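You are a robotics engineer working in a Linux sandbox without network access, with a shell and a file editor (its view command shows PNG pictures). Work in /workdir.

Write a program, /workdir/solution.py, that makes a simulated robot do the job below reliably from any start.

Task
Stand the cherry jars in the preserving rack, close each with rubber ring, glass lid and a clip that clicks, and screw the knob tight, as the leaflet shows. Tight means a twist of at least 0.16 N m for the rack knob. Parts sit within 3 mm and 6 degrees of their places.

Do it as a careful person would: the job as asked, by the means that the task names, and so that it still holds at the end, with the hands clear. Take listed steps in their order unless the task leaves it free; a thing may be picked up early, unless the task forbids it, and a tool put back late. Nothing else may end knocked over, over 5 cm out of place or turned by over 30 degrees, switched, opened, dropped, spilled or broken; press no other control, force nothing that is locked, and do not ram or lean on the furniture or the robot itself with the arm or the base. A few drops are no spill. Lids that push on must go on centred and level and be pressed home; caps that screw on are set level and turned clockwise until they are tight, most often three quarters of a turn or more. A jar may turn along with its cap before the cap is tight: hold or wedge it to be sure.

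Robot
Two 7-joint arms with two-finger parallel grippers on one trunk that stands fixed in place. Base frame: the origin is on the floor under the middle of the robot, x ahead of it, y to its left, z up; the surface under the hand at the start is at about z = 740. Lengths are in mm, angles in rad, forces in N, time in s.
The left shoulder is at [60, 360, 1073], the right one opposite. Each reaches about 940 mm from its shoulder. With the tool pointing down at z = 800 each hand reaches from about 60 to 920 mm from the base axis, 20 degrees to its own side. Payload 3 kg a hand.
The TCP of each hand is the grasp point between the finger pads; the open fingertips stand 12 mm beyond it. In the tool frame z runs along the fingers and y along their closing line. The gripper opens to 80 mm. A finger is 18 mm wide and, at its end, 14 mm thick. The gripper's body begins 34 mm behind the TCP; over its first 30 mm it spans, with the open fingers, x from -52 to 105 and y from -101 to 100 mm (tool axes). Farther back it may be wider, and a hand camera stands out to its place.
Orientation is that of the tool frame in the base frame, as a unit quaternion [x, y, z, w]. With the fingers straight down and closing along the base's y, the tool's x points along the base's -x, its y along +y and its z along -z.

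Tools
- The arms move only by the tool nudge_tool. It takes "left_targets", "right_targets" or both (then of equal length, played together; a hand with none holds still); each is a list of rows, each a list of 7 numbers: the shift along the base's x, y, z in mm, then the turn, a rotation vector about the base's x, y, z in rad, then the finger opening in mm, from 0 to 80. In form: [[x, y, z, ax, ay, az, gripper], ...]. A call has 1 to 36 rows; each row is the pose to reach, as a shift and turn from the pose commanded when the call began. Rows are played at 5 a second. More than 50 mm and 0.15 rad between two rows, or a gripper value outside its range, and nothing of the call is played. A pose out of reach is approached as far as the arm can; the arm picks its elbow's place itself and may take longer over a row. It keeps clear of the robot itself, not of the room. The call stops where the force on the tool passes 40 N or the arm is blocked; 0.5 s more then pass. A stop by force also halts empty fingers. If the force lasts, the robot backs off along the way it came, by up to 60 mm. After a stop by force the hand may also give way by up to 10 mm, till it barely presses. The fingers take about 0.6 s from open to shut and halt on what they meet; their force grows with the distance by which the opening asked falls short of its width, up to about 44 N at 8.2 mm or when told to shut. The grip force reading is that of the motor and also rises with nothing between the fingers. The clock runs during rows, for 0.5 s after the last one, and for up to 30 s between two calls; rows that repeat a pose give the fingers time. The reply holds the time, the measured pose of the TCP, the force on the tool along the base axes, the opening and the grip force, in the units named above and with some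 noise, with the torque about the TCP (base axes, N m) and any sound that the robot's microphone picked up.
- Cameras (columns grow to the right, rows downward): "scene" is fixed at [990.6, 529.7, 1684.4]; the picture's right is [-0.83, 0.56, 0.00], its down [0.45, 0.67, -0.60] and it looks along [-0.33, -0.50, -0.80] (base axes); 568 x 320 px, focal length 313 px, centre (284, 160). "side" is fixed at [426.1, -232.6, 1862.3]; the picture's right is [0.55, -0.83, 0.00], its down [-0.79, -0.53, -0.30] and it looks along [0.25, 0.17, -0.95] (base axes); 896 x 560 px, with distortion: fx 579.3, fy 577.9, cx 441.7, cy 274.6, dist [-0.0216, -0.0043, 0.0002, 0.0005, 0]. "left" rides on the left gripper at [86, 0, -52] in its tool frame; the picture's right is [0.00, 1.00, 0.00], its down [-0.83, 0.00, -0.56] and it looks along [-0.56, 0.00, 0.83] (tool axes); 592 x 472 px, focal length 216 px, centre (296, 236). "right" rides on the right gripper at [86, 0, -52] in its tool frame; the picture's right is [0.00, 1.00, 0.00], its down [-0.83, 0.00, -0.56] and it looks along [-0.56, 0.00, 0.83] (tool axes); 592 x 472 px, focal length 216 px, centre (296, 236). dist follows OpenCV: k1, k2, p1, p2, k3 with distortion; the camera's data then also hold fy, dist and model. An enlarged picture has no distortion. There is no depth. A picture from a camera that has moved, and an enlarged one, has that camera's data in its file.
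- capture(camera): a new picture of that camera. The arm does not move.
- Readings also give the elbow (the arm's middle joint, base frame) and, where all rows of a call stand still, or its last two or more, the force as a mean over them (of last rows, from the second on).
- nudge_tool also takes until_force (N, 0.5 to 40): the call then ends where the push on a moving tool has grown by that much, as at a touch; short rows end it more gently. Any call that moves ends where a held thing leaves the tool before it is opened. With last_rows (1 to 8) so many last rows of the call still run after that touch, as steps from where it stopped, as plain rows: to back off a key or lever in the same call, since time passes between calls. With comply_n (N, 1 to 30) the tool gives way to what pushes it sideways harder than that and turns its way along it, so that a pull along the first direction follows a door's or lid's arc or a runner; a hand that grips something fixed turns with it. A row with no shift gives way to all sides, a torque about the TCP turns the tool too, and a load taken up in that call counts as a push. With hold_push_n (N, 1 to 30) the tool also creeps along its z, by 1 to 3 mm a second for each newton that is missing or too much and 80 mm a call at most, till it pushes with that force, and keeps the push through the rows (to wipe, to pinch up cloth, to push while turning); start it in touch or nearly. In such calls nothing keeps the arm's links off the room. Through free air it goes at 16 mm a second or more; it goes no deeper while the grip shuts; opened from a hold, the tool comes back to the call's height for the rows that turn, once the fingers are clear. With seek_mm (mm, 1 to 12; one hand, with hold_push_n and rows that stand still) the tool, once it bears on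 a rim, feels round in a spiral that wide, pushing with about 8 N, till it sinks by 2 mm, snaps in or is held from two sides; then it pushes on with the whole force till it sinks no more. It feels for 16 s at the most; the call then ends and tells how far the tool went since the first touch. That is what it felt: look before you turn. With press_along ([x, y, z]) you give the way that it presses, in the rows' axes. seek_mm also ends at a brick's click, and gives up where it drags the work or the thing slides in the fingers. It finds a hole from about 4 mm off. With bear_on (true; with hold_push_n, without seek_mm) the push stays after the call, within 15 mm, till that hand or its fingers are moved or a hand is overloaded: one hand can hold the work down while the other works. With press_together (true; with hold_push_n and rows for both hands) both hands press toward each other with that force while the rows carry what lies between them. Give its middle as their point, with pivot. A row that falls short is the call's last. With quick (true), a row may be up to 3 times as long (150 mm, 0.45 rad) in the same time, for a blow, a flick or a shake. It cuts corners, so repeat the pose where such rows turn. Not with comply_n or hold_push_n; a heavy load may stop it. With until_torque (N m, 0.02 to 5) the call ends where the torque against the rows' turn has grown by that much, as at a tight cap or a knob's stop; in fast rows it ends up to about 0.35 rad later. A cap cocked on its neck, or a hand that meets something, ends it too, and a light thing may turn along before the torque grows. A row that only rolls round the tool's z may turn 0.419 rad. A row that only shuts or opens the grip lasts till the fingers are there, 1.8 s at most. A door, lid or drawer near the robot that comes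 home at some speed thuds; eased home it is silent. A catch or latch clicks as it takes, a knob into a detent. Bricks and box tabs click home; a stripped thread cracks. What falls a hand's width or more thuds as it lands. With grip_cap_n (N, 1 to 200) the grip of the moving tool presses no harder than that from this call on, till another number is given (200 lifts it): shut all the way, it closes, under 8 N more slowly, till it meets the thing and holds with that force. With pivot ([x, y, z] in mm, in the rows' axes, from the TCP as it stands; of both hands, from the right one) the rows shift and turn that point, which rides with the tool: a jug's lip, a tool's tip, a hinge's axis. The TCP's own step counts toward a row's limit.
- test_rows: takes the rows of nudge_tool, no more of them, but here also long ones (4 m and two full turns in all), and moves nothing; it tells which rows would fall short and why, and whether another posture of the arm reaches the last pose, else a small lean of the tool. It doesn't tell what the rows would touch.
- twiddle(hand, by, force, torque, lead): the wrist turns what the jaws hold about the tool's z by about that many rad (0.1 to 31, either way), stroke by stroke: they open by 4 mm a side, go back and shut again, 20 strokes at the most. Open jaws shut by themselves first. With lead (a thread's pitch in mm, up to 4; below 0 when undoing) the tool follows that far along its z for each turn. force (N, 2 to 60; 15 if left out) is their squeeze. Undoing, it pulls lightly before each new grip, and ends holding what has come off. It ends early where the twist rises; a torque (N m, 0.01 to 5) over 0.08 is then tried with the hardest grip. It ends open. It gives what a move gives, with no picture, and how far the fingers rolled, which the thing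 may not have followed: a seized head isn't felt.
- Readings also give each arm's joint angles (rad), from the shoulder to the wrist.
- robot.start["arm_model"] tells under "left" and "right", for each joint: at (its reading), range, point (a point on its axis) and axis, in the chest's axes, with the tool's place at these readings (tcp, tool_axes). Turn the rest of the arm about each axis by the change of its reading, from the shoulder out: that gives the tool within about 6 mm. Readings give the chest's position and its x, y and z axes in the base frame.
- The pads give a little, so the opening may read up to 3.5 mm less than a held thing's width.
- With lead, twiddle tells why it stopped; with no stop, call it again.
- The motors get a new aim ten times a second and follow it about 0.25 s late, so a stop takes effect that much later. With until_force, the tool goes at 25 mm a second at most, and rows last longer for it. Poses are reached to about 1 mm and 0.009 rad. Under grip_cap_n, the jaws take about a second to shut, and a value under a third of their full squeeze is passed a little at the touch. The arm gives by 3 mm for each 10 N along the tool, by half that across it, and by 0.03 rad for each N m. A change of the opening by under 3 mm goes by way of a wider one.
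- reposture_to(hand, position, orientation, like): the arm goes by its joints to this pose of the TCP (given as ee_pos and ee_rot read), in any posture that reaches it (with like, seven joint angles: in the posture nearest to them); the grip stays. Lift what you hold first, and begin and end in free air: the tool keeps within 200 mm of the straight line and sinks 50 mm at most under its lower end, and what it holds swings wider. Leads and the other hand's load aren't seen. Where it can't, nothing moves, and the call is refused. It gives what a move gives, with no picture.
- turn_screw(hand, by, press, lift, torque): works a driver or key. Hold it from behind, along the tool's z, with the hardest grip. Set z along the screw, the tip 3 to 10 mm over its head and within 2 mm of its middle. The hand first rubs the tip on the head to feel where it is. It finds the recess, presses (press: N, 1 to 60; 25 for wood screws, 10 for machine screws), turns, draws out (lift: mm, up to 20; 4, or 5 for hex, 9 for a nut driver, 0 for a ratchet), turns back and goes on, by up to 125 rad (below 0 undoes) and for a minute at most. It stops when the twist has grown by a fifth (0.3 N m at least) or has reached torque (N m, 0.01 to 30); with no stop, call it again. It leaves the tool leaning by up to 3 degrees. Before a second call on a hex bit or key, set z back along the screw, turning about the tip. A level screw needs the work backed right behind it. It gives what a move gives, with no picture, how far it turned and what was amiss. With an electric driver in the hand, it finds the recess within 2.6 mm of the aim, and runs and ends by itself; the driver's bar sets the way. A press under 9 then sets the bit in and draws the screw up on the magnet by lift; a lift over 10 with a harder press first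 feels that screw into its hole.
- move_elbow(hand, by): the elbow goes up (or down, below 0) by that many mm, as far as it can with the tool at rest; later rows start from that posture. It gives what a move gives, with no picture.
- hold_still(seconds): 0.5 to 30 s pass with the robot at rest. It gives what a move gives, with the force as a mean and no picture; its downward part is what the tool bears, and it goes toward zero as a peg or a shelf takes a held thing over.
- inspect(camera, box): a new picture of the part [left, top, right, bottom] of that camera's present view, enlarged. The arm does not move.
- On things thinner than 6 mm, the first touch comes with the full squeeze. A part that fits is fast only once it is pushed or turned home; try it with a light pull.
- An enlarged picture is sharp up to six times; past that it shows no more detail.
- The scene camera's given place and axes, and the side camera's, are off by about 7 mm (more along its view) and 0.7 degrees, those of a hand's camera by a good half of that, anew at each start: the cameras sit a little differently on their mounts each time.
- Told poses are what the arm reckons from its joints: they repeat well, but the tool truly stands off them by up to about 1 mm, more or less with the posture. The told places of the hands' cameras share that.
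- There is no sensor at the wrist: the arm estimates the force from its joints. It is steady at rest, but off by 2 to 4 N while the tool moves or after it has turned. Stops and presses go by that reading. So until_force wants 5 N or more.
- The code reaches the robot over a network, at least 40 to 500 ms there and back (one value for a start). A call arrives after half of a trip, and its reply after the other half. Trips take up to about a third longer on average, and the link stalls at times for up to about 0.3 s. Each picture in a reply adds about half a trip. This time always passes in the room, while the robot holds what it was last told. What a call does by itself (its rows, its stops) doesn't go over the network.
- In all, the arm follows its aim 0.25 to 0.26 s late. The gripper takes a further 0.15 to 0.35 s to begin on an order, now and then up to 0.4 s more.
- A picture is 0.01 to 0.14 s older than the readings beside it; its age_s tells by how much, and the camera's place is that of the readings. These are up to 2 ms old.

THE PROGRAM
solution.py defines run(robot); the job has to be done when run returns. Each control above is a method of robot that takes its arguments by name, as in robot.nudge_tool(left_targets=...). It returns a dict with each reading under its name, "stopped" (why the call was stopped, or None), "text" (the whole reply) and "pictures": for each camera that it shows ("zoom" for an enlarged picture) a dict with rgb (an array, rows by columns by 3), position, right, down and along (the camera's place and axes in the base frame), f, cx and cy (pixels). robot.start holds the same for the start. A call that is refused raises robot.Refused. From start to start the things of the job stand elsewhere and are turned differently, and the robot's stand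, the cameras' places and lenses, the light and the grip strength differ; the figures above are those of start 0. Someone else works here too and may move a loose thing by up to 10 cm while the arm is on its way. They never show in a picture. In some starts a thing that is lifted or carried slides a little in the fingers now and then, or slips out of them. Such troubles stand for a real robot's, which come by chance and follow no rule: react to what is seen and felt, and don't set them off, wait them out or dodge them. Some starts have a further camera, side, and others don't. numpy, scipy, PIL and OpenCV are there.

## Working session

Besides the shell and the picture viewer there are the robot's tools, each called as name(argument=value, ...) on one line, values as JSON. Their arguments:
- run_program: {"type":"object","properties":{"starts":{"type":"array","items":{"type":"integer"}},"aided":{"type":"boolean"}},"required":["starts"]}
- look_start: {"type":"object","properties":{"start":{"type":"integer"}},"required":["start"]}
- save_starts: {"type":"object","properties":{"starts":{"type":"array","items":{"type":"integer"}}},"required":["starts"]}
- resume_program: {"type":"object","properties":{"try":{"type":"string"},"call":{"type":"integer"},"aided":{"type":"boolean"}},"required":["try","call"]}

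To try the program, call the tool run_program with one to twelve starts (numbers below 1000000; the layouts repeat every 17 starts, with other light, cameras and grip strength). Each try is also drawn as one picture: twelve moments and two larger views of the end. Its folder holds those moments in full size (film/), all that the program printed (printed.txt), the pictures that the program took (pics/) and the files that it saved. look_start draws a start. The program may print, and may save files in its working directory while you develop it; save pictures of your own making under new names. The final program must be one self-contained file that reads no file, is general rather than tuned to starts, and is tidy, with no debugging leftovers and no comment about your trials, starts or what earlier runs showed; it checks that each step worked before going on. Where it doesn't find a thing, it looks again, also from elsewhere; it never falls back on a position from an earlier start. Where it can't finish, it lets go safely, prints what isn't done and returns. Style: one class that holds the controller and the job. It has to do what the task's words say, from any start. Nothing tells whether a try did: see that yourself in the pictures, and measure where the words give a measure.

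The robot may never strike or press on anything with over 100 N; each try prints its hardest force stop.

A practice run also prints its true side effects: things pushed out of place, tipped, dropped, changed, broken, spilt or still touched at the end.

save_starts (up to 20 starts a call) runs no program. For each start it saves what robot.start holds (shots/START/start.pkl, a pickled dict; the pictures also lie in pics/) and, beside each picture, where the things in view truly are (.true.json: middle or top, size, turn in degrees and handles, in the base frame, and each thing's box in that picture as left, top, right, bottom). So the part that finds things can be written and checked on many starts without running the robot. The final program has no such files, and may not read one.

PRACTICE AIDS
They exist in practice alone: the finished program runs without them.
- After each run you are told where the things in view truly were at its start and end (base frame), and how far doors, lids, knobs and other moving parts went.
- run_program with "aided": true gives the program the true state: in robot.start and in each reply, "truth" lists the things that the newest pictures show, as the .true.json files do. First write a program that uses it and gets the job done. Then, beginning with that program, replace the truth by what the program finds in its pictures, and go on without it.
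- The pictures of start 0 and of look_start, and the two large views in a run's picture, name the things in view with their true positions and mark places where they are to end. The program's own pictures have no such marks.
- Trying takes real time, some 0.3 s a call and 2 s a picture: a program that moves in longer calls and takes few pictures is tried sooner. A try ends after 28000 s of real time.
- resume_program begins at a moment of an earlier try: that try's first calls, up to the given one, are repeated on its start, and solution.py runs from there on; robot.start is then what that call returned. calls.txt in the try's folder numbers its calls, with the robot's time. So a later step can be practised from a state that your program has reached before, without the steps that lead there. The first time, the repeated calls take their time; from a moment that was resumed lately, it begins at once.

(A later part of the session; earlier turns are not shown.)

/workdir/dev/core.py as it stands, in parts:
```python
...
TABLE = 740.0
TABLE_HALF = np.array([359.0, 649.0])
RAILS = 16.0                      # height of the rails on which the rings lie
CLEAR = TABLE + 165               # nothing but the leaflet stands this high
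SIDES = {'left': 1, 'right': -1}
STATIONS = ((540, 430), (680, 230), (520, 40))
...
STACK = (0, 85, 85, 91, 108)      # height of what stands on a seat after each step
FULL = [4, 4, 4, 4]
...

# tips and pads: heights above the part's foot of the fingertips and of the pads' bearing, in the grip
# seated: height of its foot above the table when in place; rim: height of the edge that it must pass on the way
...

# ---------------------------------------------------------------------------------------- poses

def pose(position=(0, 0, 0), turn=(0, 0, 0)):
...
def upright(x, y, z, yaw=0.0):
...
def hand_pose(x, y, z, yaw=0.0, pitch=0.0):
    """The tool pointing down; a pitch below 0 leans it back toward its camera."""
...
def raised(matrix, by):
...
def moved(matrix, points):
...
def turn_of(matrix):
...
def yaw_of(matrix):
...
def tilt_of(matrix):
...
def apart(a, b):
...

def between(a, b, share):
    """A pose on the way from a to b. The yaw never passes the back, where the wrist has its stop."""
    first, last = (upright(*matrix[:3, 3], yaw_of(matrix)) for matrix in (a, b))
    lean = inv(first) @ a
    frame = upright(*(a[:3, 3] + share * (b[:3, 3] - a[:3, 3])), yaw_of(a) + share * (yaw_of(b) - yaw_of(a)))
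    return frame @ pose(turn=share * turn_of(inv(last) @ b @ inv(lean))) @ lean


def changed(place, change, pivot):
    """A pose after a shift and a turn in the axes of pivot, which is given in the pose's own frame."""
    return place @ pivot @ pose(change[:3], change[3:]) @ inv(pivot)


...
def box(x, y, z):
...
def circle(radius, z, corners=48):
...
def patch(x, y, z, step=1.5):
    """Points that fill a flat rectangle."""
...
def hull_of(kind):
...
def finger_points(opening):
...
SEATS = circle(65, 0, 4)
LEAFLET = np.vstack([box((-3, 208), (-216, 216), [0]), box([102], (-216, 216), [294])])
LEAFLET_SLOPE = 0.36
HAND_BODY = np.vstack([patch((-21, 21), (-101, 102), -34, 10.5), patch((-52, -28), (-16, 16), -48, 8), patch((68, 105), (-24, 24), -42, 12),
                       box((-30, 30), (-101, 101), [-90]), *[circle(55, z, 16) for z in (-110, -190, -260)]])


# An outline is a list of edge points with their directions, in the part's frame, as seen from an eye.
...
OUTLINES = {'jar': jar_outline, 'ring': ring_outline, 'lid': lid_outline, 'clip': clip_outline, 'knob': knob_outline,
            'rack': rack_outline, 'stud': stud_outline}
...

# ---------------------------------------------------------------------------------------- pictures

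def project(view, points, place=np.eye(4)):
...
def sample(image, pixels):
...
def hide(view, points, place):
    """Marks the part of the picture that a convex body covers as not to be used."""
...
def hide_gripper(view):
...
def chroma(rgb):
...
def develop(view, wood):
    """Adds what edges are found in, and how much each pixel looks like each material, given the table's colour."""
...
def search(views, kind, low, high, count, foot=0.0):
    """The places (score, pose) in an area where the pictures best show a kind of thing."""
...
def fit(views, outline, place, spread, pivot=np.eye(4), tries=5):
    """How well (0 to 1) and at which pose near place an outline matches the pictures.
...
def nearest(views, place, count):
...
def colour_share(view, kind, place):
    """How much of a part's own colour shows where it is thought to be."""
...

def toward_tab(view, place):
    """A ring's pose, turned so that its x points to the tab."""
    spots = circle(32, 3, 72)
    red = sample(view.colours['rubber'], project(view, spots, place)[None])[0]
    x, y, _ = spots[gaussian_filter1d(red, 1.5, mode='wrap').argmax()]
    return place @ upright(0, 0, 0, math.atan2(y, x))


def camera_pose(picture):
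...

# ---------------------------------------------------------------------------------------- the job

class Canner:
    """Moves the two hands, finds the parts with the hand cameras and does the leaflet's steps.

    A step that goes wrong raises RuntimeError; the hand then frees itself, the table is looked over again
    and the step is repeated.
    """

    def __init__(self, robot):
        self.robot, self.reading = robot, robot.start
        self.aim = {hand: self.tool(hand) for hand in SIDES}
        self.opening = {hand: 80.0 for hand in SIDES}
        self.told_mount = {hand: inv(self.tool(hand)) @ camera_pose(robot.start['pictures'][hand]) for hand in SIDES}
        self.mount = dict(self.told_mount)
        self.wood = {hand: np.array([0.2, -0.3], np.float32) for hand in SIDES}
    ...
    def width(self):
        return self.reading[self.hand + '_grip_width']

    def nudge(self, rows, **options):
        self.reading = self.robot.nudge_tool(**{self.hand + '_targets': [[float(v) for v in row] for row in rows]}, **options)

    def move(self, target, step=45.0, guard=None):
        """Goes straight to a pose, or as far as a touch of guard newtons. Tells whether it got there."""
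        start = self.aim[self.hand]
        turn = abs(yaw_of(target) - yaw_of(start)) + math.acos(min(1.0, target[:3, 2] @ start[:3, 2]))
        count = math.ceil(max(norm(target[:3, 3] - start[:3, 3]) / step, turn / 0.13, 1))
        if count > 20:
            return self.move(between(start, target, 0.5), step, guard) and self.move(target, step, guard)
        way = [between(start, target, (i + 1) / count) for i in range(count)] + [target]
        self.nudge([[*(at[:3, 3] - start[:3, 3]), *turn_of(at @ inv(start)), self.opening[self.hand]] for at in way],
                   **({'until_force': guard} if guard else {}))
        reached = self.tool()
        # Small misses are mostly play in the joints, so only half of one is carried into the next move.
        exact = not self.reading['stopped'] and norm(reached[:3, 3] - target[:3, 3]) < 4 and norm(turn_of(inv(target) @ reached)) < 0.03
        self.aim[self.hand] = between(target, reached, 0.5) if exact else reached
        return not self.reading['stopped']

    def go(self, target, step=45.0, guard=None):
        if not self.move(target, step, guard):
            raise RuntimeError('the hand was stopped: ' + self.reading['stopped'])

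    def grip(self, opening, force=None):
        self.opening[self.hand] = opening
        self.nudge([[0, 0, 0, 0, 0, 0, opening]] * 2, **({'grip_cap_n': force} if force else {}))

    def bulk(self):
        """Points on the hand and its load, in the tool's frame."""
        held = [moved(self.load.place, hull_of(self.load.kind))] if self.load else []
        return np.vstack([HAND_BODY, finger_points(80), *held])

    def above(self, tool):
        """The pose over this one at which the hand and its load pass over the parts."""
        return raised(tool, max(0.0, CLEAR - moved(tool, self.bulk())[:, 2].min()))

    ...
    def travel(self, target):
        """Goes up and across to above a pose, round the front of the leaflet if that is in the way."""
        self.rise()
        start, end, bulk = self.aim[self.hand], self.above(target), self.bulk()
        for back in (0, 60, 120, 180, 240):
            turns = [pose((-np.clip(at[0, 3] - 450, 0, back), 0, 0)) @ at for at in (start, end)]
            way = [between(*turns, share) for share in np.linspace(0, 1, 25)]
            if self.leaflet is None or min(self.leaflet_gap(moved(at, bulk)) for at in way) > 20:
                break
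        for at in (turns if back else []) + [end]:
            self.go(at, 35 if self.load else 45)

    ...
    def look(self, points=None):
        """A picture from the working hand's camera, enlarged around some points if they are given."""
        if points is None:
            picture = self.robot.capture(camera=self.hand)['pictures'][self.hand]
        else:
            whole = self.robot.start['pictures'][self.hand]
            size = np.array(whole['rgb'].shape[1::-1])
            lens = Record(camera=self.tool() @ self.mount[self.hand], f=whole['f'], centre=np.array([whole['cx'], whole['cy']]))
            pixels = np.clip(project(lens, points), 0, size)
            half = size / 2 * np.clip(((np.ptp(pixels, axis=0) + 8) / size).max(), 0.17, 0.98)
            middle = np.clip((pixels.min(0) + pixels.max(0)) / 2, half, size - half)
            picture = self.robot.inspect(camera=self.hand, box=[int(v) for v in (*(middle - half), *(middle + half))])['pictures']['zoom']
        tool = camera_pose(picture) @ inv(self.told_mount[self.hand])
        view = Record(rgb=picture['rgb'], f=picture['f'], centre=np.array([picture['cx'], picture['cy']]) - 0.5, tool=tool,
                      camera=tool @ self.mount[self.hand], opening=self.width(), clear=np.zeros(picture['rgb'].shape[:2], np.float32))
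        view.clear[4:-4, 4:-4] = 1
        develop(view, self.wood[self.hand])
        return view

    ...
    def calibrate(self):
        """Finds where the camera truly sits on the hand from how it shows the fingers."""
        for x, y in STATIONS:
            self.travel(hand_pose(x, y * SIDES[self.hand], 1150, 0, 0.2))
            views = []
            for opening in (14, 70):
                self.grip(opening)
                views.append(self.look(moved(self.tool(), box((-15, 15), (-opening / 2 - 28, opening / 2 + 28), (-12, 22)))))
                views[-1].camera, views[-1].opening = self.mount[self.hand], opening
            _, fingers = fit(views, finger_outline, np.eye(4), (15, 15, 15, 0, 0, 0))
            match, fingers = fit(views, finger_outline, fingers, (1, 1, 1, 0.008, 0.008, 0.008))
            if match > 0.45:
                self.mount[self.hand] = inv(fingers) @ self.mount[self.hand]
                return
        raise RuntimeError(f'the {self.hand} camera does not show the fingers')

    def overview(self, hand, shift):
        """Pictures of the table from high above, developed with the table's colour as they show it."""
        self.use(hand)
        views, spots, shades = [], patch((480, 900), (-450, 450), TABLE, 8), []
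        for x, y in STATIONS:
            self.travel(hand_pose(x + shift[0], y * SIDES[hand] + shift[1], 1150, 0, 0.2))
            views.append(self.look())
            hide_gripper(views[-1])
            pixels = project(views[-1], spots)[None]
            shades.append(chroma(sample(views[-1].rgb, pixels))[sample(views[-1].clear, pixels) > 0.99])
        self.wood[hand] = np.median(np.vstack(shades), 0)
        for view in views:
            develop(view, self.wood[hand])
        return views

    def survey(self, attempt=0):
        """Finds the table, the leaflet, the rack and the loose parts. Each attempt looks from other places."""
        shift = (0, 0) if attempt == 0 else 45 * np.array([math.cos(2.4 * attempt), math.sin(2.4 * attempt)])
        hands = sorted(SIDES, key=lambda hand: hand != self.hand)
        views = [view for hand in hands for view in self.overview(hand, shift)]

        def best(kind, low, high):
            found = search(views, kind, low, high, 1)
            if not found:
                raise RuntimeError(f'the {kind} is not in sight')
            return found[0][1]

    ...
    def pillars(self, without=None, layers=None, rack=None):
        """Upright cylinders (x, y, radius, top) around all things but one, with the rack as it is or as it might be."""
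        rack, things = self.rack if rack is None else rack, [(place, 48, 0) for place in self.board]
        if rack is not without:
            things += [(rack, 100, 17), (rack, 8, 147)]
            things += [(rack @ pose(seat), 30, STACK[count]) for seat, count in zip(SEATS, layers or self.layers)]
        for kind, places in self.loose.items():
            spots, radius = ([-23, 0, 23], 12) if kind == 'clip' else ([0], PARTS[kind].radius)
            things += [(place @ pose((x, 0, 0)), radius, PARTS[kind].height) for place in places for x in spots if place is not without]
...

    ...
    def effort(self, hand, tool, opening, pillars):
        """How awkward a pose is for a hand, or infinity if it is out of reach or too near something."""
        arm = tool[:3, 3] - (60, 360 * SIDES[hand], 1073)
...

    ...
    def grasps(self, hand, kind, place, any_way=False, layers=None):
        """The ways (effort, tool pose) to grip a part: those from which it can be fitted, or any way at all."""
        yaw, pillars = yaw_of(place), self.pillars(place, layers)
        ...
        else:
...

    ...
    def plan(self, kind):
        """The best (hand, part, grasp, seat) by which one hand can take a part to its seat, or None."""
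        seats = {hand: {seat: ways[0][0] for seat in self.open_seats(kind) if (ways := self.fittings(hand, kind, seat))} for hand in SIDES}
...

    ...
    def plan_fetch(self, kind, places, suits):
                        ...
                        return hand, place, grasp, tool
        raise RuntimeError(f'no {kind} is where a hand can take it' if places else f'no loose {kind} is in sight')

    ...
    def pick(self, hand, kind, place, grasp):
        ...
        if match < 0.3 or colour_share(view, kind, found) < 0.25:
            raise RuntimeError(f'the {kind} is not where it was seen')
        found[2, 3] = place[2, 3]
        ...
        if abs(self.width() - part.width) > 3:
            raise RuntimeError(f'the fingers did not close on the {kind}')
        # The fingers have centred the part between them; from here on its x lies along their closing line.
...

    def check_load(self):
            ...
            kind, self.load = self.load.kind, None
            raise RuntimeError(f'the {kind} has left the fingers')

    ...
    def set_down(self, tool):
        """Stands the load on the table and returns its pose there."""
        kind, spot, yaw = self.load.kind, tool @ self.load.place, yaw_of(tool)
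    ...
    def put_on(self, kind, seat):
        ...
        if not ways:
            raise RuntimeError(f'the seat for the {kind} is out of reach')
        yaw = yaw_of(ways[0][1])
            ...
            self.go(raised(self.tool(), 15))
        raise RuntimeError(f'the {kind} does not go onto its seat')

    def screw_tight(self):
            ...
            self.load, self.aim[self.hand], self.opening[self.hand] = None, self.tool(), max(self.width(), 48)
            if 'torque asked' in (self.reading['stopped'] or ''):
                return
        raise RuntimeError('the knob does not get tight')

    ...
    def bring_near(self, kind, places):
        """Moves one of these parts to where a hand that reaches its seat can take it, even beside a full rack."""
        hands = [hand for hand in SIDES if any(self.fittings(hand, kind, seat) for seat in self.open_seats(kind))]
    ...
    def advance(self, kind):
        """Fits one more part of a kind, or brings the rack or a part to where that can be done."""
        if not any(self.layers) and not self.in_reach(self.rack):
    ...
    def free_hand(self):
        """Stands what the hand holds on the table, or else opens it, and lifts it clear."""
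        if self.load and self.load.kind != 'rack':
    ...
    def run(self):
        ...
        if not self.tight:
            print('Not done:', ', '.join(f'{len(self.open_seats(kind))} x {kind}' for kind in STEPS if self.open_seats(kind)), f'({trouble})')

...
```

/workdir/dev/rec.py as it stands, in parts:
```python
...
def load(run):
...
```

View /workdir/dev/m.png

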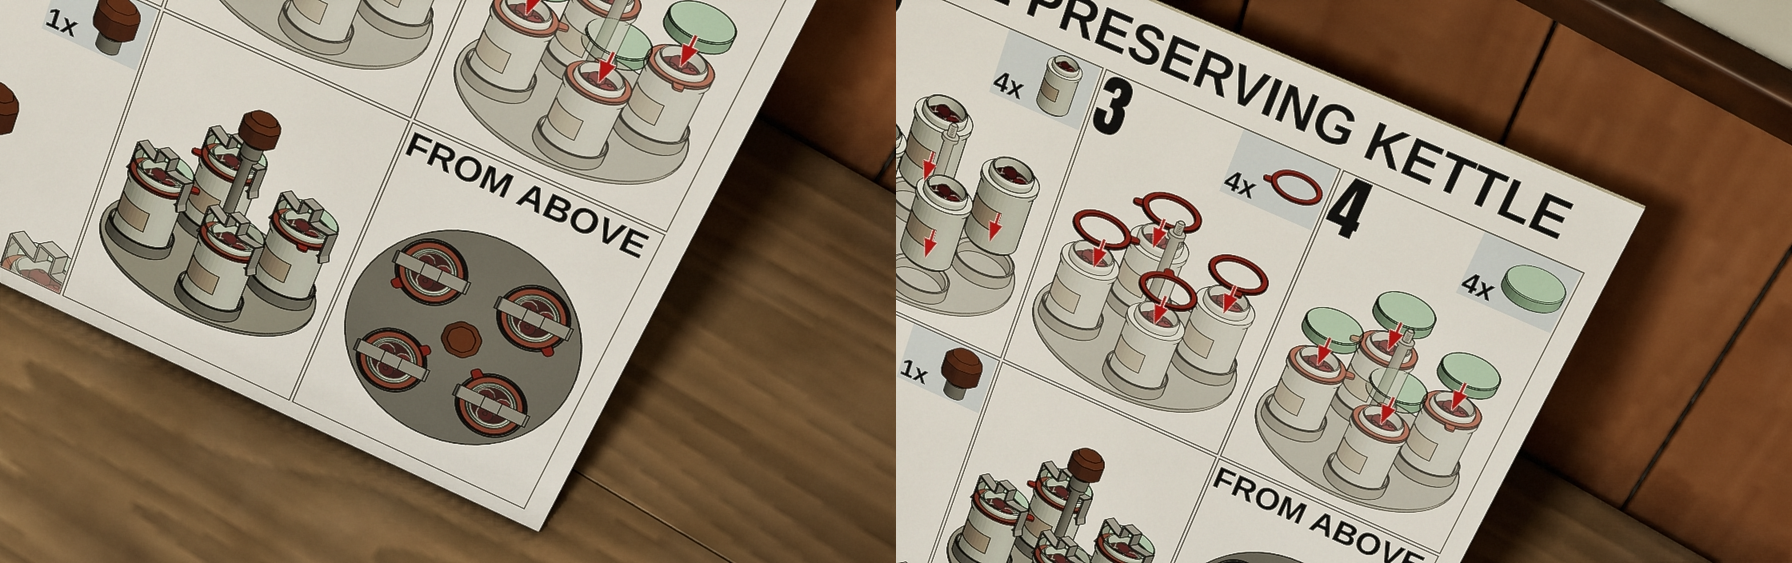

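```bash
cd /workdir/dev; cp core.py core_mid.py; python3 - <<'E'
s=open('core.py').read()
head=s[:s.index('# ---------------------------------------------------------------------------------------- the job')]
def rep(a,b):
    global head
    assert head.count(a)==1,(a,head.count(a)); head=head.replace(a,b)
rep("CLEAR = TABLE + 165 ","CLEAR = TABLE + 175 ")
a=head.index('# tips and pads'); b=head.index('# ---------------------------------------------------------------------------------------- poses')
head=head[:a]+'''# tips: height above the part's foot of the fingertips in the grip; match: how well its outline must fit a picture
# seated, home, rim: heights above the table of its foot in place, of its foot once it cannot miss that place,
# and of the edge that it must pass on the way
PARTS = {
    'jar': Record(radius=28, height=81, tips=42.5, width=51, opening=70, force=30, match=0.36, seated=4, home=10, rim=17),
    'ring': Record(radius=28, height=3, tips=-2.5, width=54.5, opening=70, force=15, match=0.42, seated=76, home=81, rim=85),
    'lid': Record(radius=28, height=12, tips=1.5, width=55, opening=70, force=20, match=0.45, seated=79, home=82, rim=85),
    'clip': Record(radius=33, height=42, tips=32.5, width=13, opening=28, force=40, match=0.36, seated=64.5, home=76, rim=91),
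    'knob': Record(radius=17, height=42, tips=19, width=32.5, opening=52, force=30, match=0.38, seated=134.5, home=148, rim=147),
    'rack': Record(radius=100, height=147, tips=112, width=9, opening=40, force=40, match=0.38),
}


'''+head[b:]
a=head.index('def between('); b=head.index('def changed(')
head=head[:a]+'''def angle_between(a, b):
    return norm(turn_of(inv(a) @ b))


def wrapped(angle, period=2 * np.pi):
    return (angle + period / 2) % period - period / 2


def shoulder(hand):
    return np.array([60.0, 360 * SIDES[hand], 1073])


def bearing(hand, tool):
    x, y, _ = tool[:3, 3] - shoulder(hand)
    return math.atan2(y, x)


def twist(hand, tool):
    """The tool's yaw against the arm's direction, counted so that it never passes the wrist's stop."""
    middle = -0.8 * SIDES[hand]
    return middle + wrapped(yaw_of(tool) - bearing(hand, tool) - middle)


def swing(hand, a, b):
    """How far the tool turns about the vertical on its way from a to b."""
    return twist(hand, b) + bearing(hand, b) - twist(hand, a) - bearing(hand, a)


def between(hand, a, b, share):
    """The tool's pose on its way from a to b."""
    first, last = (upright(*matrix[:3, 3], yaw_of(matrix)) for matrix in (a, b))
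    lean = inv(first) @ a
    frame = upright(*(a[:3, 3] + share * (b[:3, 3] - a[:3, 3])), yaw_of(a) + share * swing(hand, a, b))
    return frame @ pose(turn=share * turn_of(inv(last) @ b @ inv(lean))) @ lean


'''+head[b:]
rep("patch((68, 105), (-24, 24), -42, 12),","patch((33, 105), (-24, 24), -42, 12),")
rep("for z in (-110, -190, -260)]])\n","for z in (-110, -190, -260)]])\nFOREARM = box((0, 75, 150), (-85, 0, 85), [0])    # middles of balls that cover the wrist and the forearm's end\n")
rep("""def toward_tab(view, place):
    \"\"\"A ring's pose, turned so that its x points to the tab.\"\"\"
    spots = circle(32, 3, 72)""","""def toward_tab(view, place):
    \"\"\"A ring's pose, turned so that its x points to the tab.\"\"\"
    spots = circle(32.5, 3, 180)""")
rep("gaussian_filter1d(red, 1.5, mode='wrap')","gaussian_filter1d(red, 4, mode='wrap')")
open('head.py','w').write(head)
E
cat > job.py <<'E'
# ---------------------------------------------------------------------------------------- the job

class Canner:
    """Moves the two hands, finds the parts with the hand cameras and does the leaflet's steps.

    A step that goes wrong raises RuntimeError; the hand then frees itself, the table is looked over again
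    and the step is repeated.
    """

    def __init__(self, robot):
        self.robot, self.reading = robot, robot.start
        self.aim = {hand: self.tool(hand) for hand in SIDES}
        self.opening = {hand: 80.0 for hand in SIDES}
        self.told_mount = {hand: inv(self.tool(hand)) @ camera_pose(robot.start['pictures'][hand]) for hand in SIDES}
        self.mount = dict(self.told_mount)
        self.wood = {hand: np.array([0.2, -0.3], np.float32) for hand in SIDES}
        self.hand = 'left'            # the hand at work; the other one is parked
        self.load = None              # what that hand holds: its kind and its pose in the tool's frame
        self.table = self.leaflet = self.rack = None
        self.board = []               # places along the rails of the rings' board
        self.loose = {kind: [] for kind in STEPS}
        self.layers = [0, 0, 0, 0]    # how many of the steps are done at each seat
        self.tight = False
        self.goal = None              # the tool pose that the present step is after
        self.failed = []              # such poses of steps that went wrong

    # ------------------------------------------------------------------ moving

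    def tool(self, hand=None):
        hand = hand or self.hand
        return pose(self.reading[hand + '_ee_pos'], Rotation.from_quat(self.reading[hand + '_ee_rot']).as_rotvec())

    def width(self):
        return self.reading[self.hand + '_grip_width']

    def nudge(self, rows, **options):
        """Plays rows with the working hand. Tells whether they ran to their end."""
        self.reading = self.robot.nudge_tool(**{self.hand + '_targets': [[float(v) for v in row] for row in rows]}, **options)
        if self.reading['stopped']:
            self.aim[self.hand] = self.tool()
        return not self.reading['stopped']

    def move(self, target, step=45.0, guard=None):
        """Goes straight to a pose, or as far as a touch of guard newtons. Tells whether it got there."""
        hand, start = self.hand, self.aim[self.hand]
        turn = swing(hand, start, target)
        turn = abs(turn) + angle_between(upright(0, 0, 0, turn) @ start, target)
        count = math.ceil(max(norm(target[:3, 3] - start[:3, 3]) / step, turn / 0.13, 1))
        if count > 20:
            return self.move(between(hand, start, target, 0.5), step, guard) and self.move(target, step, guard)
        way = [between(hand, start, target, (i + 1) / count) for i in range(count)] + [target]
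        if not self.nudge([[*(at[:3, 3] - start[:3, 3]), *turn_of(at @ inv(start)), self.opening[hand]] for at in way],
                          **({'until_force': guard} if guard else {})):
            return False
        # Small misses are mostly play in the joints, so only half of one is carried into the next move.
        reached = self.tool()
        exact = norm(reached[:3, 3] - target[:3, 3]) < 4 and angle_between(target, reached) < 0.03
        self.aim[hand] = between(hand, target, reached, 0.5) if exact else reached
        return True

    def go(self, target, step=45.0, guard=None):
        if not self.move(target, step, guard):
            raise RuntimeError('the hand was stopped: ' + self.reading['stopped'])

    def grip(self, opening, force=None):
        self.opening[self.hand] = opening
        return self.nudge([[0, 0, 0, 0, 0, 0, opening]] * 2, **({'grip_cap_n': force} if force else {}))

    def bulk(self):
        """Points on the hand and its load, in the tool's frame."""
        held = [moved(self.load.place, hull_of(self.load.kind))] if self.load else []
        return np.vstack([HAND_BODY, finger_points(80), *held])

    def above(self, tool):
        """The pose over this one at which the hand and its load pass over the parts."""
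        return raised(tool, max(0.0, CLEAR - moved(tool, self.bulk())[:, 2].min()))

    def rise(self):
        if self.above(self.tool())[2, 3] > self.tool()[2, 3] + 3:
            self.go(self.above(self.aim[self.hand]), 30)

    def travel(self, target):
        """Goes up and across to above a pose, round the front of the leaflet if that is in the way."""
        self.rise()
        start, end, bulk = self.aim[self.hand], self.above(target), self.bulk()
        for back in (0, 60, 120, 180, 240):
            turns = [pose((-np.clip(at[0, 3] - 450, 0, back), 0, 0)) @ at for at in (start, end)]
            way = [between(self.hand, *turns, share) for share in np.linspace(0, 1, 25)]
            if self.leaflet is None or min(self.leaflet_gap(moved(at, bulk)) for at in way) > 20:
                break
        for at in (turns if back else []) + [end]:
            self.go(at, 35 if self.load else 45)

    def park(self):
        self.travel(hand_pose(450, 560 * SIDES[self.hand], 1150))

    def use(self, hand):
        if hand != self.hand:
            self.park()
            self.hand = hand

    # ------------------------------------------------------------------ looking

    def look(self, points=None):
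        """A picture from the working hand's camera, enlarged around some points if they are given."""
        if points is None:
            picture = self.robot.capture(camera=self.hand)['pictures'][self.hand]
        else:
            whole = self.robot.start['pictures'][self.hand]
            size = np.array(whole['rgb'].shape[1::-1])
            lens = Record(camera=self.tool() @ self.mount[self.hand], f=whole['f'], centre=np.array([whole['cx'], whole['cy']]))
            pixels = np.clip(project(lens, points), 0, size)
            half = size / 2 * np.clip(((np.ptp(pixels, axis=0) + 8) / size).max(), 0.17, 0.98)
            middle = np.clip((pixels.min(0) + pixels.max(0)) / 2, half, size - half)
            picture = self.robot.inspect(camera=self.hand, box=[int(v) for v in (*(middle - half), *(middle + half))])['pictures']['zoom']
        tool = camera_pose(picture) @ inv(self.told_mount[self.hand])
        view = Record(rgb=picture['rgb'], f=picture['f'], centre=np.array([picture['cx'], picture['cy']]) - 0.5, tool=tool,
                      camera=tool @ self.mount[self.hand], opening=self.width(), clear=np.zeros(picture['rgb'].shape[:2], np.float32))
        view.clear[4:-4, 4:-4] = 1
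        develop(view, self.wood[self.hand])
        return view

    def look_at(self, kind, place, margin):
        view = self.look(np.vstack([moved(place, hull_of(kind)) + shift for shift in circle(margin, 0, 4)]))
        hide_gripper(view)
        return view

    def calibrate(self):
        """Finds where the camera truly sits on the hand from how it shows the fingers."""
        views = []
        for opening in (14, 70):
            self.grip(opening)
            views.append(self.look(moved(self.tool(), box((-15, 15), (-opening / 2 - 28, opening / 2 + 28), (-12, 22)))))
            views[-1].camera, views[-1].opening = self.mount[self.hand], opening
        _, fingers = fit(views, finger_outline, np.eye(4), (15, 15, 15, 0, 0, 0))
        match, fingers = fit(views, finger_outline, fingers, (1, 1, 1, 0.008, 0.008, 0.008), tries=1)
        if match < 0.45:
            raise RuntimeError(f'the {self.hand} camera does not show the fingers')
        self.mount[self.hand] = inv(fingers) @ self.mount[self.hand]

    def overview(self, hand, shift):
        """Pictures of the table from high above, developed with the table's colour as they show it."""
        self.use(hand)
        views, spots, shades = [], patch((480, 900), (-450, 450), TABLE, 8), []
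        for x, y in STATIONS:
            self.travel(hand_pose(x + shift[0], y * SIDES[hand] + shift[1], 1150, 0, 0.2))
            if self.mount[hand] is self.told_mount[hand]:
                self.calibrate()
            views.append(self.look())
            hide_gripper(views[-1])
            pixels = project(views[-1], spots)[None]
            shades.append(chroma(sample(views[-1].rgb, pixels))[sample(views[-1].clear, pixels) > 0.99])
        self.wood[hand] = np.median(np.vstack(shades), 0)
        for view in views:
            develop(view, self.wood[hand])
        return views

    def survey(self, attempt):
        """Finds the table, the leaflet, the rack and the loose parts. Each attempt looks from other places."""
        shift = (0, 0) if attempt == 0 else 45 * np.array([math.cos(2.4 * attempt), math.sin(2.4 * attempt)])
        hands = sorted(SIDES, key=lambda hand: hand != self.hand)
        views = [view for hand in hands for view in self.overview(hand, shift)]

        def best(kind, low, high):
            found = search(views, kind, low, high, 1)
            if not found:
                raise RuntimeError(f'the {kind} is not in sight')
            return found[0][1]

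        self.leaflet = best('leaflet', (600, -450), (1150, 450))
        for view in views:
            hide(view, LEAFLET, self.leaflet)
        self.table = best('table', (550, -250), (950, 250))
        low, high = self.table[:2, 3] - TABLE_HALF + 15, self.table[:2, 3] + TABLE_HALF - 15
        self.find_rack(views, best('rack', low, high))
        for view in views:
            hide(view, np.vstack([circle(102, 0), circle(102 if any(self.layers) else 50, 110 if any(self.layers) else 17)]), self.rack)
            hide(view, np.vstack([circle(9, 0), circle(9, 150)]), self.rack)
        self.find_parts(views, low, high)

    def find_rack(self, views, near):
        views = nearest(views, near, 2)
        yaw = 0.0 if self.rack is None else yaw_of(self.rack)
        self.rack = max((fit(views, rack_outline, upright(*near[:3, 3], yaw + turn), (8, 8, 0, 0, 0, 0.14), tries=1)
                         for turn in np.radians(range(-37, 45, 15))), key=lambda item: item[0])[1]

    def find_parts(self, views, low, high):
        """Notes the likeliest places in an area for as many parts of each kind as are still to be fitted."""
        taken = [(self.rack, 100)]
        free = lambda place: all(apart(place, other) > room for other, room in taken)
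        for kind in ('lid', 'ring', 'jar', 'clip', 'knob'):
            wanted, found, self.loose[kind] = len(self.open_seats(kind)), [], []
            for foot in (RAILS, 0) if kind == 'ring' else (0,):
                for score, place in [item for item in search(views, kind, low, high, 20, foot) if free(item[1])][:wanted + 4]:
                    near = nearest(views, place, 3)
                    match, place = fit(near, OUTLINES[kind], place, (8, 8, 0, 0, 0, 0.2 * (kind == 'clip')), tries=1)
                    found.append((match + 0.35 * score, toward_tab(near[0], place) if kind == 'ring' else place))
            for score, place in sorted(found, key=lambda item: -item[0]):
                if len(self.loose[kind]) < wanted and free(place):
                    self.loose[kind].append(place)
                    taken.append((place, PARTS[kind].radius + 12))
        on_rails = [place for place in self.loose['ring'] if place[2, 3] > TABLE]
        if len(on_rails) >= 2 and not self.board:
            along = np.linalg.svd([place[:2, 3] - on_rails[0][:2, 3] for place in on_rails])[2][0]
            self.board = [upright(*place[:3, 3], math.atan2(-along[0], along[1])) for place in on_rails]

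    def find_part(self, kind, place):
        """Measures a loose part from close by and puts its place right."""
        view = self.look_at(kind, place, 16)
        match, found = fit([view], OUTLINES[kind], place, (12, 12, 0.5, 0, 0, {'clip': 0.25, 'knob': 0.4, 'rack': 0.05}.get(kind, 0)))
        if match < PARTS[kind].match or colour_share(view, kind, found) < 0.25:
            raise RuntimeError(f'the {kind} is not where it was seen')
        found[2, 3] = place[2, 3]
        place[:] = toward_tab(view, found) if kind == 'ring' else found

    def measure_load(self):
        """Finds how the part sits in the fingers now, as it may have slid. Tells whether the picture showed that."""
        self.check_load()
        kind = self.load.kind
        view = self.look_at(kind, self.tool() @ self.load.place, 10)
        place = view.tool @ self.load.place
        pivot = inv(place) @ upright(*moved(view.tool, (0, 0, 6)), yaw_of(view.tool))
        spread = (1, 0.5, 9, 0.005, 0.01, 0.02) if kind in ('jar', 'clip') else (5, 0.5, 9, 0.005, 0.15, 0.02)
        match, found = fit([view], OUTLINES[kind], place, spread, pivot)
        if match >= PARTS[kind].match:
            self.load.place = inv(view.tool) @ found
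        return match >= PARTS[kind].match

    def find_seat(self, kind, seat):
        """Measures the seat under the load, by the rack or by what is already there. Tells whether it is in sight."""
        below = STEPS[STEPS.index(kind) - 1] if kind in ('ring', 'lid', 'clip') else 'rack'
        place = self.rack if below == 'rack' else self.seat_pose(below, seat)
        if below == 'rack':
            view = self.look(moved(self.seat_pose(kind, seat), circle(85 if kind == 'jar' else 38, 0)))
            hide_gripper(view)
        else:
            view = self.look_at(below, place, 14)
        hide(view, hull_of(kind) * [1.05, 1.05, 1], view.tool @ self.load.place)
        match, found = fit([view], OUTLINES['stud' if kind == 'knob' else below], place, (9, 9, 0.5, 0, 0, 0.05 * (kind == 'jar')))
        if match >= PARTS[below].match:
            self.rack = found @ inv(place) @ self.rack
            self.rack[2, 3] = TABLE
        return match >= PARTS[below].match

    def find_fitted(self, kind, seat, yaw):
        """Lifts the hand off a part that it has let go on a seat, and measures where the part is."""
        part, start = PARTS[kind], self.aim[self.hand]
        place = upright(*self.seat_pose(kind, seat)[:3, 3], yaw)
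        for height in (18, 45, 75):
            self.go(raised(start, part.height - part.tips + height), 20)
            view = self.look_at(kind, place, 12)
            match, found = fit([view], OUTLINES[kind], place, (6, 6, 3, 0, 0, {'clip': 0.1, 'knob': 0.4}.get(kind, 0)))
            if match >= part.match and norm(found[:3, 3] - place[:3, 3]) < 3:
                break
        if match < part.match:
            raise RuntimeError(f'the {kind} is not on its seat')
        return found

    # ------------------------------------------------------------------ planning

    def open_seats(self, kind):
        if kind == 'knob':
            return [] if self.tight else [0]
        return [seat for seat, layers in enumerate(self.layers) if layers <= STEPS.index(kind)]

    def seat_pose(self, kind, seat, rack=None):
        rack = self.rack if rack is None else rack
        return raised(rack if kind == 'knob' else rack @ pose(SEATS[seat]), PARTS[kind].seated)

    def pillars(self, without=None, layers=None, rack=None):
        """Upright cylinders (x, y, radius, top) around all things but one, with the rack as it is or as it might be."""
        rack, things = self.rack if rack is None else rack, [(place, 48, 0) for place in self.board]
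        if rack is not without:
            things += [(rack, 100, 17), (rack, 8, 147)]
            things += [(rack @ pose(seat), 30, STACK[count]) for seat, count in zip(SEATS, layers or self.layers)]
        for kind, places in self.loose.items():
            spots, radius = ([-23, 0, 23], 12) if kind == 'clip' else ([0], PARTS[kind].radius)
            things += [(place @ pose((x, 0, 0)), radius, PARTS[kind].height) for place in places for x in spots if place is not without]
        return np.array([(*place[:2, 3], radius, place[2, 3] + height) for place, radius, height in things]).reshape(-1, 4)

    def leaflet_gap(self, points):
        x, y, z = moved(inv(self.leaflet), points).T
        return np.max([LEAFLET_SLOPE * z - x, np.abs(y) - LEAFLET[:, 1].max(), z - LEAFLET[:, 2].max()], 0).min()

    def gap(self, points, pillars):
        beside = norm(points[:, None, :2] - pillars[:, :2], axis=2) - pillars[:, 2]
        return min(np.hypot(beside.clip(0), (points[:, 2:] - pillars[:, 3]).clip(0)).min(initial=999), self.leaflet_gap(points))

    def effort(self, hand, tool, opening, pillars):
        """How awkward a pose is for a hand, or infinity if it is out of reach or too near something."""
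        back = shoulder(hand) - moved(tool, (0, 0, -207))
        across = np.cross(back, tool[:3, 2]) / norm(np.cross(back, tool[:3, 2]))
        arm = back - 88 * np.cross(tool[:3, 2], across)
        stretch, turn = norm(arm), twist(hand, tool)
        if stretch > 708 or norm(back[:2]) < 280 or not -3.35 < turn * SIDES[hand] < 1.8:
            return math.inf
        body, forearm = moved(tool, HAND_BODY), shoulder(hand) - arm + FOREARM[:, :2] @ [arm / stretch, across]
        gap = min(self.gap(np.vstack([body, moved(tool, finger_points(opening))]), pillars),
                  self.gap(forearm, pillars) - 52, body[:, 2].min() - TABLE - 8)
        if gap < 3:
            return math.inf
        failures = sum(apart(tool, other) < 25 and angle_between(tool, other) < 0.3 for other in self.failed)
        return 10 * turn ** 2 + 100 * tilt_of(tool) + 0.15 * max(0, 22 - gap) ** 2 + 0.4 * max(0, stretch - 670) + 40 * failures

    def ranked(self, hand, tools, opening, pillars):
        ways = [(self.effort(hand, tool, opening, pillars), tool) for tool in tools]
        return sorted((way for way in ways if way[0] < math.inf), key=lambda way: way[0])

    def hold_pose(self, kind, place, yaw, pitch=0.0):
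        """The tool's pose when it grips an upright part, with the middle of the fingertips' pads on the part's axis."""
        height = PARTS[kind].tips + 6 * math.cos(pitch) + 7 * abs(math.sin(pitch))
        return hand_pose(*place[:2, 3], place[2, 3] + height, yaw, pitch) @ pose((0, 0, -6))

    def grasps(self, hand, kind, place, any_way=False, layers=None):
        """The ways (effort, tool pose) to grip a part: those from which it can be fitted, or any way at all."""
        yaw, pillars = yaw_of(place), self.pillars(place, layers)
        if kind == 'clip':
            yaws = yaw + np.radians([90, 270] + [0, 180] * any_way)
        elif kind == 'knob':
            yaws = yaw + np.radians(range(0, 360, 15 if any_way else 45))
        elif kind == 'ring':
            # One finger comes down beside the tab, and both outside the rails.
            tab = wrapped(yaw - yaw_of(self.board[0]), np.pi) if place[2, 3] > TABLE and self.board else None
            turns = [-0.65, 0.65] if tab is None else [side * 0.49 - tab / 2 for side in (-1, 1) if side * tab < 0.08]
            yaws = [yaw + turn + side * np.pi / 2 for turn in turns for side in (-1, 1)]
            pillars = pillars if tab is None else pillars[pillars[:, 3] > TABLE + RAILS + 4]
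        else:
            yaws = np.radians(range(0, 360, 10))
        pitches = (0, -0.12, -0.24, -0.34, -0.44, -0.54, -0.64, 0.2, 0.35, 0.45, 0.55, 0.65) if any_way else (0,)
        tools = [self.hold_pose(kind, place, yaw, pitch) for yaw in yaws for pitch in pitches]
        return self.ranked(hand, tools, PARTS[kind].opening, pillars)

    def fittings(self, hand, kind, seat, rack=None):
        """The ways (effort, tool pose) to hold a part at its seat. Clips all lie the same way, clear of the rings' tabs."""
        place = self.seat_pose(kind, seat, rack)
        turns = {'ring': (90, 270), 'clip': (0, 180)}.get(kind, (0, 90, 180, 270))
        tools = [self.hold_pose(kind, place, yaw_of(place) + math.radians(turn)) for turn in turns]
        layers = [count * (kind == 'knob' or other != seat) for other, count in enumerate(self.layers)]
        return self.ranked(hand, tools, PARTS[kind].width + 8, self.pillars(None, layers, rack))

    def in_reach(self, rack, spare):
        """Whether some hand can do the open work at each seat of a rack that stands there, give or take spare mm."""
        return all(any(self.fittings(hand, kind, seat, pose((shift, 0, 0)) @ rack) for hand in SIDES)
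                   for kind in STEPS for seat in self.open_seats(kind) for shift in {spare, -spare})

    def plan(self, kind):
        """The best (hand, part, grasp, seat) by which one hand can take a part to its seat, or None."""
        seats = {hand: {seat: ways[0][0] for seat in self.open_seats(kind) if (ways := self.fittings(hand, kind, seat))} for hand in SIDES}
        parts = {hand: {i: ways[0] for i, place in enumerate(self.loose[kind]) if (ways := self.grasps(hand, kind, place))} for hand in SIDES}
        choices = []
        for hand, other in itertools.permutations(SIDES):
            for (seat, seat_effort), (i, (effort, grasp)) in itertools.product(seats[hand].items(), parts[hand].items()):
                # What only this hand can do comes first, and far seats before the near ones that would hide them.
                cost = effort + 0.3 * seat_effort + 60 * (seat in seats[other]) + 30 * (i in parts[other]) + 15 * (hand != self.hand)
                choices.append((cost - 0.3 * self.seat_pose(kind, seat)[0, 3], hand, self.loose[kind][i], grasp, seat))
        return min(choices, key=lambda choice: choice[0])[1:] if choices else None

    def find_spot(self, hand, kind, held, origin, suits=lambda place: True):
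        """The tool's pose to stand a part, held like this, on the nearest free spot that suits, or None."""
        spots = moved(self.table, patch(*zip(-TABLE_HALF + 110, TABLE_HALF - 110), 0, 15))
        pillars, room = self.pillars(origin), PARTS[kind].radius + (15 if kind == 'rack' else 35)
        spots = spots[(norm(spots[:, None, :2] - pillars[:, :2], axis=2) - pillars[:, 2] > room).all(1)]
        turns = [yaw_of(origin)] if kind == 'rack' else np.radians(range(0, 360, 20))
        for spot in sorted(spots, key=lambda spot: norm(spot[:2] - origin[:2, 3])):
            if self.leaflet_gap([spot]) > room:
                for effort, tool in self.ranked(hand, [upright(*spot, turn) @ inv(held) for turn in turns], PARTS[kind].opening, pillars)[:3]:
                    if effort < 25 + 100 * tilt_of(tool) and suits(tool @ held):
                        return tool
        return None

    # ------------------------------------------------------------------ handling

    def pick(self, hand, kind, place, grasp, any_way=False):
        """Looks at a part from just above it and grips it, unless the look calls for another grasp. Tells whether it did."""
        over = PARTS[kind].height - PARTS[kind].tips + 14
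        self.use(hand)
        self.goal, self.opening[hand] = grasp, PARTS[kind].opening
        self.travel(grasp)
        self.go(raised(grasp, over), guard=10)
        self.find_part(kind, place)
        tools = [tool for _, tool in self.grasps(hand, kind, place, any_way)
                 if abs(tilt_of(tool) - tilt_of(grasp)) < 0.005 and angle_between(tool, grasp) < 0.4]
        if tools:
            self.take(kind, place, min(tools, key=lambda tool: angle_between(tool, grasp)))
        return bool(tools)

    def take(self, kind, place, grasp):
        """Lowers the open fingers round a part, shuts them and checks the grip."""
        part = PARTS[kind]
        self.go(raised(grasp, part.height - part.tips + 14))
        self.go(raised(grasp, part.height - part.tips + 4))
        if not self.move(grasp, 4, guard=9):
            if self.tool()[2, 3] > grasp[2, 3] + 4:
                raise RuntimeError(f'the fingers met something on their way round the {kind}')
            self.go(raised(self.tool(), 0.8))
        if not self.grip(0, part.force) or abs(self.width() - part.width) > 3:
            raise RuntimeError(f'the fingers did not close on the {kind}')
        # The fingers have centred the part between them, and squared up a clip.
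        skew = wrapped(yaw_of(place) - yaw_of(self.tool()), np.pi / 2) * (kind == 'clip')
        self.load = Record(kind=kind, place=inv(self.tool()) @ place @ upright(0, 0, 0, -skew))
        self.load.place[1, 3] = 0
        if kind != 'rack':
            self.loose[kind] = [other for other in self.loose[kind] if other is not place]

    def check_load(self):
        if self.width() < PARTS[self.load.kind].width - 5:
            kind, self.load = self.load.kind, None
            raise RuntimeError(f'the {kind} has left the fingers')

    def holding(self, place, yaw):
        """The tool's pose, turned to yaw, that has its load level at a place."""
        turn = yaw_of(self.tool() @ self.load.place) - yaw_of(self.tool())
        return upright(*place[:3, 3], yaw + turn) @ inv(self.load.place)

    def release(self):
        """Lets go of the load and returns its pose."""
        kind, place, self.load = self.load.kind, self.tool() @ self.load.place, None
        self.grip(min(self.width() + 14, PARTS[kind].opening))
        return place

    def set_down(self, tool):
        """Stands the load on the table and returns its pose there."""
        kind, spot, yaw, self.goal = self.load.kind, tool @ self.load.place, yaw_of(tool), tool
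        if kind == 'rack':
            self.go(raised(self.tool(), 10), 4)
            self.go(raised(self.holding(spot, yaw), 10), 12, guard=15)
        else:
            self.travel(tool)
            self.go(raised(tool, 45), guard=10)
            self.measure_load()
            self.go(raised(self.holding(spot, yaw), 15), guard=10)
        self.check_load()
        self.move(raised(self.holding(spot, yaw), -3), 2, guard=16 if kind == 'rack' else 6)
        place = self.release()
        self.rise()
        return upright(*place[:2, 3], TABLE, yaw_of(place))

    def fetch(self, kind, places, suits):
        """Brings one of some parts to a spot that suits."""
        ways = [(*way, hand, place) for hand in SIDES for place in places for way in self.grasps(hand, kind, place, any_way=True)[:2]]
        for _, grasp, hand, place in sorted(ways, key=lambda way: way[0]):
            if self.find_spot(hand, kind, inv(grasp) @ place, place, suits) is not None:
                break
        else:
            raise RuntimeError(f'no {kind} is where a hand can take it' if places else f'no loose {kind} is in sight')
        if self.pick(hand, kind, place, grasp, any_way=True):
            tool = self.find_spot(hand, kind, self.load.place, place, suits)
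            if tool is None:
                raise RuntimeError(f'there is no free spot for the {kind}')
            place[:] = self.set_down(tool)
            if kind != 'rack':
                self.loose[kind].append(place)

    def put_on(self, kind, seat):
        """Lowers the load onto its seat, once the camera has shown where both are, and checks that it went home."""
        part, ways = PARTS[kind], self.fittings(self.hand, kind, seat)
        if not ways:
            raise RuntimeError(f'the seat for the {kind} is out of reach')
        self.goal = ways[0][1]
        at = lambda height: raised(self.holding(self.seat_pose(kind, seat), yaw_of(self.goal)), height - part.seated)
        self.travel(at(part.rim + 40))
        for over in (25, 35, 20, 45) if kind == 'knob' else (50, 38, 62, 45):
            self.check_load()
            self.go(at(part.rim + over), guard=10)
            if not (self.measure_load() and self.find_seat(kind, seat)):
                continue
            if self.move(at(part.rim + 14), guard=10) and self.move(at(part.rim + 5), guard=10):
                self.move(at(part.seated - 3), 2.5, guard=20 if kind == 'clip' else 7)
            self.check_load()
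            deep = (self.tool() @ self.load.place)[2, 3] < TABLE + part.home
            if deep and (kind != 'clip' or 'snap' in self.reading['text']):
                return
            self.go(raised(self.tool(), 15))
        raise RuntimeError(f'the {kind} does not go onto its seat')

    def screw_tight(self):
        """Turns the knob till it resists with well over the twist that counts as tight. Returns its pose at the start."""
        place, self.load = self.tool() @ self.load.place, None
        for _ in range(7):
            self.reading = self.robot.twiddle(hand=self.hand, by=31, force=15, torque=0.3, lead=1.25)
            self.aim[self.hand], self.opening[self.hand] = self.tool(), max(self.width(), 48)
            if 'torque asked' in (self.reading['stopped'] or ''):
                return place
        raise RuntimeError('the knob does not get tight')

    def free_hand(self):
        """Stands what the hand holds on the table, or else opens it, and lifts it clear."""
        if self.load and self.load.kind != 'rack' and self.grip(0) and self.width() > PARTS[self.load.kind].width - 5:
            self.rise()
            tool = self.find_spot(self.hand, self.load.kind, self.load.place, self.tool() @ self.load.place)
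            if tool is not None:
                self.set_down(tool)
        self.load = None
        if self.opening[self.hand] == 0:
            self.grip(min(80, max(self.width() + 8, 30)))
        self.rise()

    # ------------------------------------------------------------------ the steps

    def bring_near(self, kind, places):
        """Moves one of these parts to where a hand that reaches its seat can take it, even beside a full rack."""
        hands = [hand for hand in SIDES if any(self.fittings(hand, kind, seat) for seat in self.open_seats(kind))]
        self.fetch(kind, places, lambda place: any(effort < 30 for hand in hands for effort, _ in self.grasps(hand, kind, place, layers=FULL)))

    def gets_shut_in(self, kind, place):
        """Whether a part will be much harder to take once the rack is full."""
        now, then = (min([way[0] for hand in SIDES for way in self.grasps(hand, kind, place, True, layers)], default=math.inf)
                     for layers in (self.layers, FULL))
        return then > max(now + 25, 60)

    def install(self, kind, seat):
        """Puts the load on its seat and looks whether it sits there; if it lies askew, takes it up and does it again."""
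        for _ in range(3):
            self.put_on(kind, seat)
            place = self.screw_tight() if kind == 'knob' else self.release()
            place = self.find_fitted(kind, seat, yaw_of(place))
            if norm(place[:3, 3] - self.seat_pose(kind, seat)[:3, 3]) < 3 or kind in ('clip', 'knob'):
                return
            self.opening[self.hand] = PARTS[kind].opening
            self.take(kind, place, self.hold_pose(kind, place, yaw_of(self.tool())))
        raise RuntimeError(f'the {kind} does not stay on its seat')

    def advance(self, kind):
        """Fits one more part of a kind, or brings the rack or a part to where that can be done."""
        if not self.in_reach(self.rack, 0 if any(self.layers) else 6):
            suits = lambda rack: all(apart(rack, place) > 180 for place in self.board) and self.in_reach(rack, 12)
            return self.fetch('rack', [self.rack], suits)
        for later in ('jar', 'lid', 'clip', 'knob') if kind == 'jar' else ():
            for place in self.loose[later]:
                if self.gets_shut_in(later, place):
                    return self.bring_near(later, [place])
        choice = self.plan(kind)
        if choice is None:
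            return self.bring_near(kind, self.loose[kind])
        hand, place, grasp, seat = choice
        if self.pick(hand, kind, place, grasp):
            self.install(kind, seat)
            if kind == 'knob':
                self.tight = True
            else:
                self.layers[seat] += 1

    def clear_hands(self):
        """Leaves both hands empty and parked high beside the table's middle."""
        self.free_hand()
        for self.hand in sorted(SIDES, key=lambda hand: hand != self.hand):
            self.go(raised(self.aim[self.hand], max(0.0, min(100.0, 1150 - self.tool()[2, 3]))))
            self.park()

    def run(self):
        troubles, surveyed = [], False
        for _ in range(80):
            try:
                if not surveyed:
                    self.free_hand() if self.table is not None else self.clear_hands()
                    self.survey(len(troubles))
                    surveyed = True
                self.advance(STEPS[min(self.layers)])
            except (RuntimeError, self.robot.Refused) as error:
                self.setback(troubles, error)
                surveyed = False
            if self.tight or len(troubles) > 14:
                break
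        for _ in range(3):
            try:
                self.clear_hands()
                break
            except (RuntimeError, self.robot.Refused) as error:
                self.setback(troubles, error)
        if not self.tight:
            left = ', '.join(f'{len(self.open_seats(kind))} x {kind}' for kind in STEPS if self.open_seats(kind))
            print('Not done:', left, *troubles[-1:], sep='\n')

    def setback(self, troubles, error):
        troubles.append(str(error))
        if self.goal is not None:
            self.failed.append(self.goal)
        self.goal = None


def run(robot):
    Canner(robot).run()
E
cat head.py job.py > core.py; python3 -c "import core"; ls state; python3 - <<'E'
import pickle
d=pickle.load(open('/workdir/dev/state/1.pkl','rb')); print(d.keys())
E
grep -h -A6 "  table" ../runs/011_start{11,17}/log.txt | head -16
```

```text
1.pkl
10.pkl
13.pkl
14.pkl
15.pkl
16.pkl
2.pkl
3.pkl
5.pkl
6.pkl
8.pkl
9.pkl
dict_keys(['table', 'leaflet', 'rack', 'board', 'loose'])
  table [730. -46. 740.] y-0.0 t0.0 leaflet [ 858. -162.  740.] y2.0 t0.0 rack [657.1  -7.2 740. ] y12.5 t0.0
   jar [684.7 257.  740. ] y0.0 t0.0 [893.4 121.7 740. ] y0.0 t0.0 [719.1 360.9 740. ] y0.0 t0.0 [546.3 215.2 740. ] y-0.0 t0.0
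   ring [ 459.5 -377.3  756. ] y-0.0 t0.0 [ 465.4 -452.   756. ] y0.0 t0.0 [ 453.5 -302.4  756. ] y-0.0 t0.0 [ 447.6 -227.5  756. ] y-0.0 t0.0
   lid [ 636.7 -188.9  740. ] y-0.0 t0.0 [ 571.  -281.2  740. ] y-0.0 t0.0 [ 714.7 -457.4  740. ] y-0.0 t0.0 [ 578.3 -507.6  740. ] y-0.0 t0.0
   clip [493.9 344.  740. ] y137.2 t0.0 [455.4 146.3 740. ] y64.6 t0.0 [498.2 283.7 740. ] y3.2 t0.0 [438.7 -67.4 740. ] y154.8 t0.0
   knob [ 740.8 -284.   740. ] y-0.0 t0.0
pick left jar [719.1 360.9 740. ] y0.0 t0.0 [719.1 360.9 798. ] y20.0 t0.0
--
  table [730. -46. 740.] y-0.0 t0.0 leaflet [ 858. -156.  740.] y2.0 t0.0 rack [657.3  -8.3 740. ] y12.4 t0.0
   jar [893.2 120.8 740. ] y0.0 t0.0
   ring [ 459.3 -377.5  756. ] y0.0 t0.0 [ 465.2 -452.1  756. ] y-0.0 t0.0 [ 453.5 -302.6  756. ] y-0.0 t0.0 [ 447.5 -227.8  756. ] y-0.0 t0.0
   lid [ 636.7 -189.4  740. ] y0.0 t0.0 [ 714.3 -457.2  740. ] y0.0 t0.0 [ 571.  -281.5  740. ] y0.0 t0.0 [ 578.2 -507.5  740. ] y-0.0 t0.0
   clip [455.2 145.8 740. ] y63.4 t0.0 [493.7 344.1 740. ] y136.9 t0.0 [498.2 283.6 740. ] y4.3 t0.0 [437.9 -67.6 740. ] y153.4 t0.0
   knob [ 741.  -284.2  740. ] y-0.0 t0.0
fetch jar
--
```

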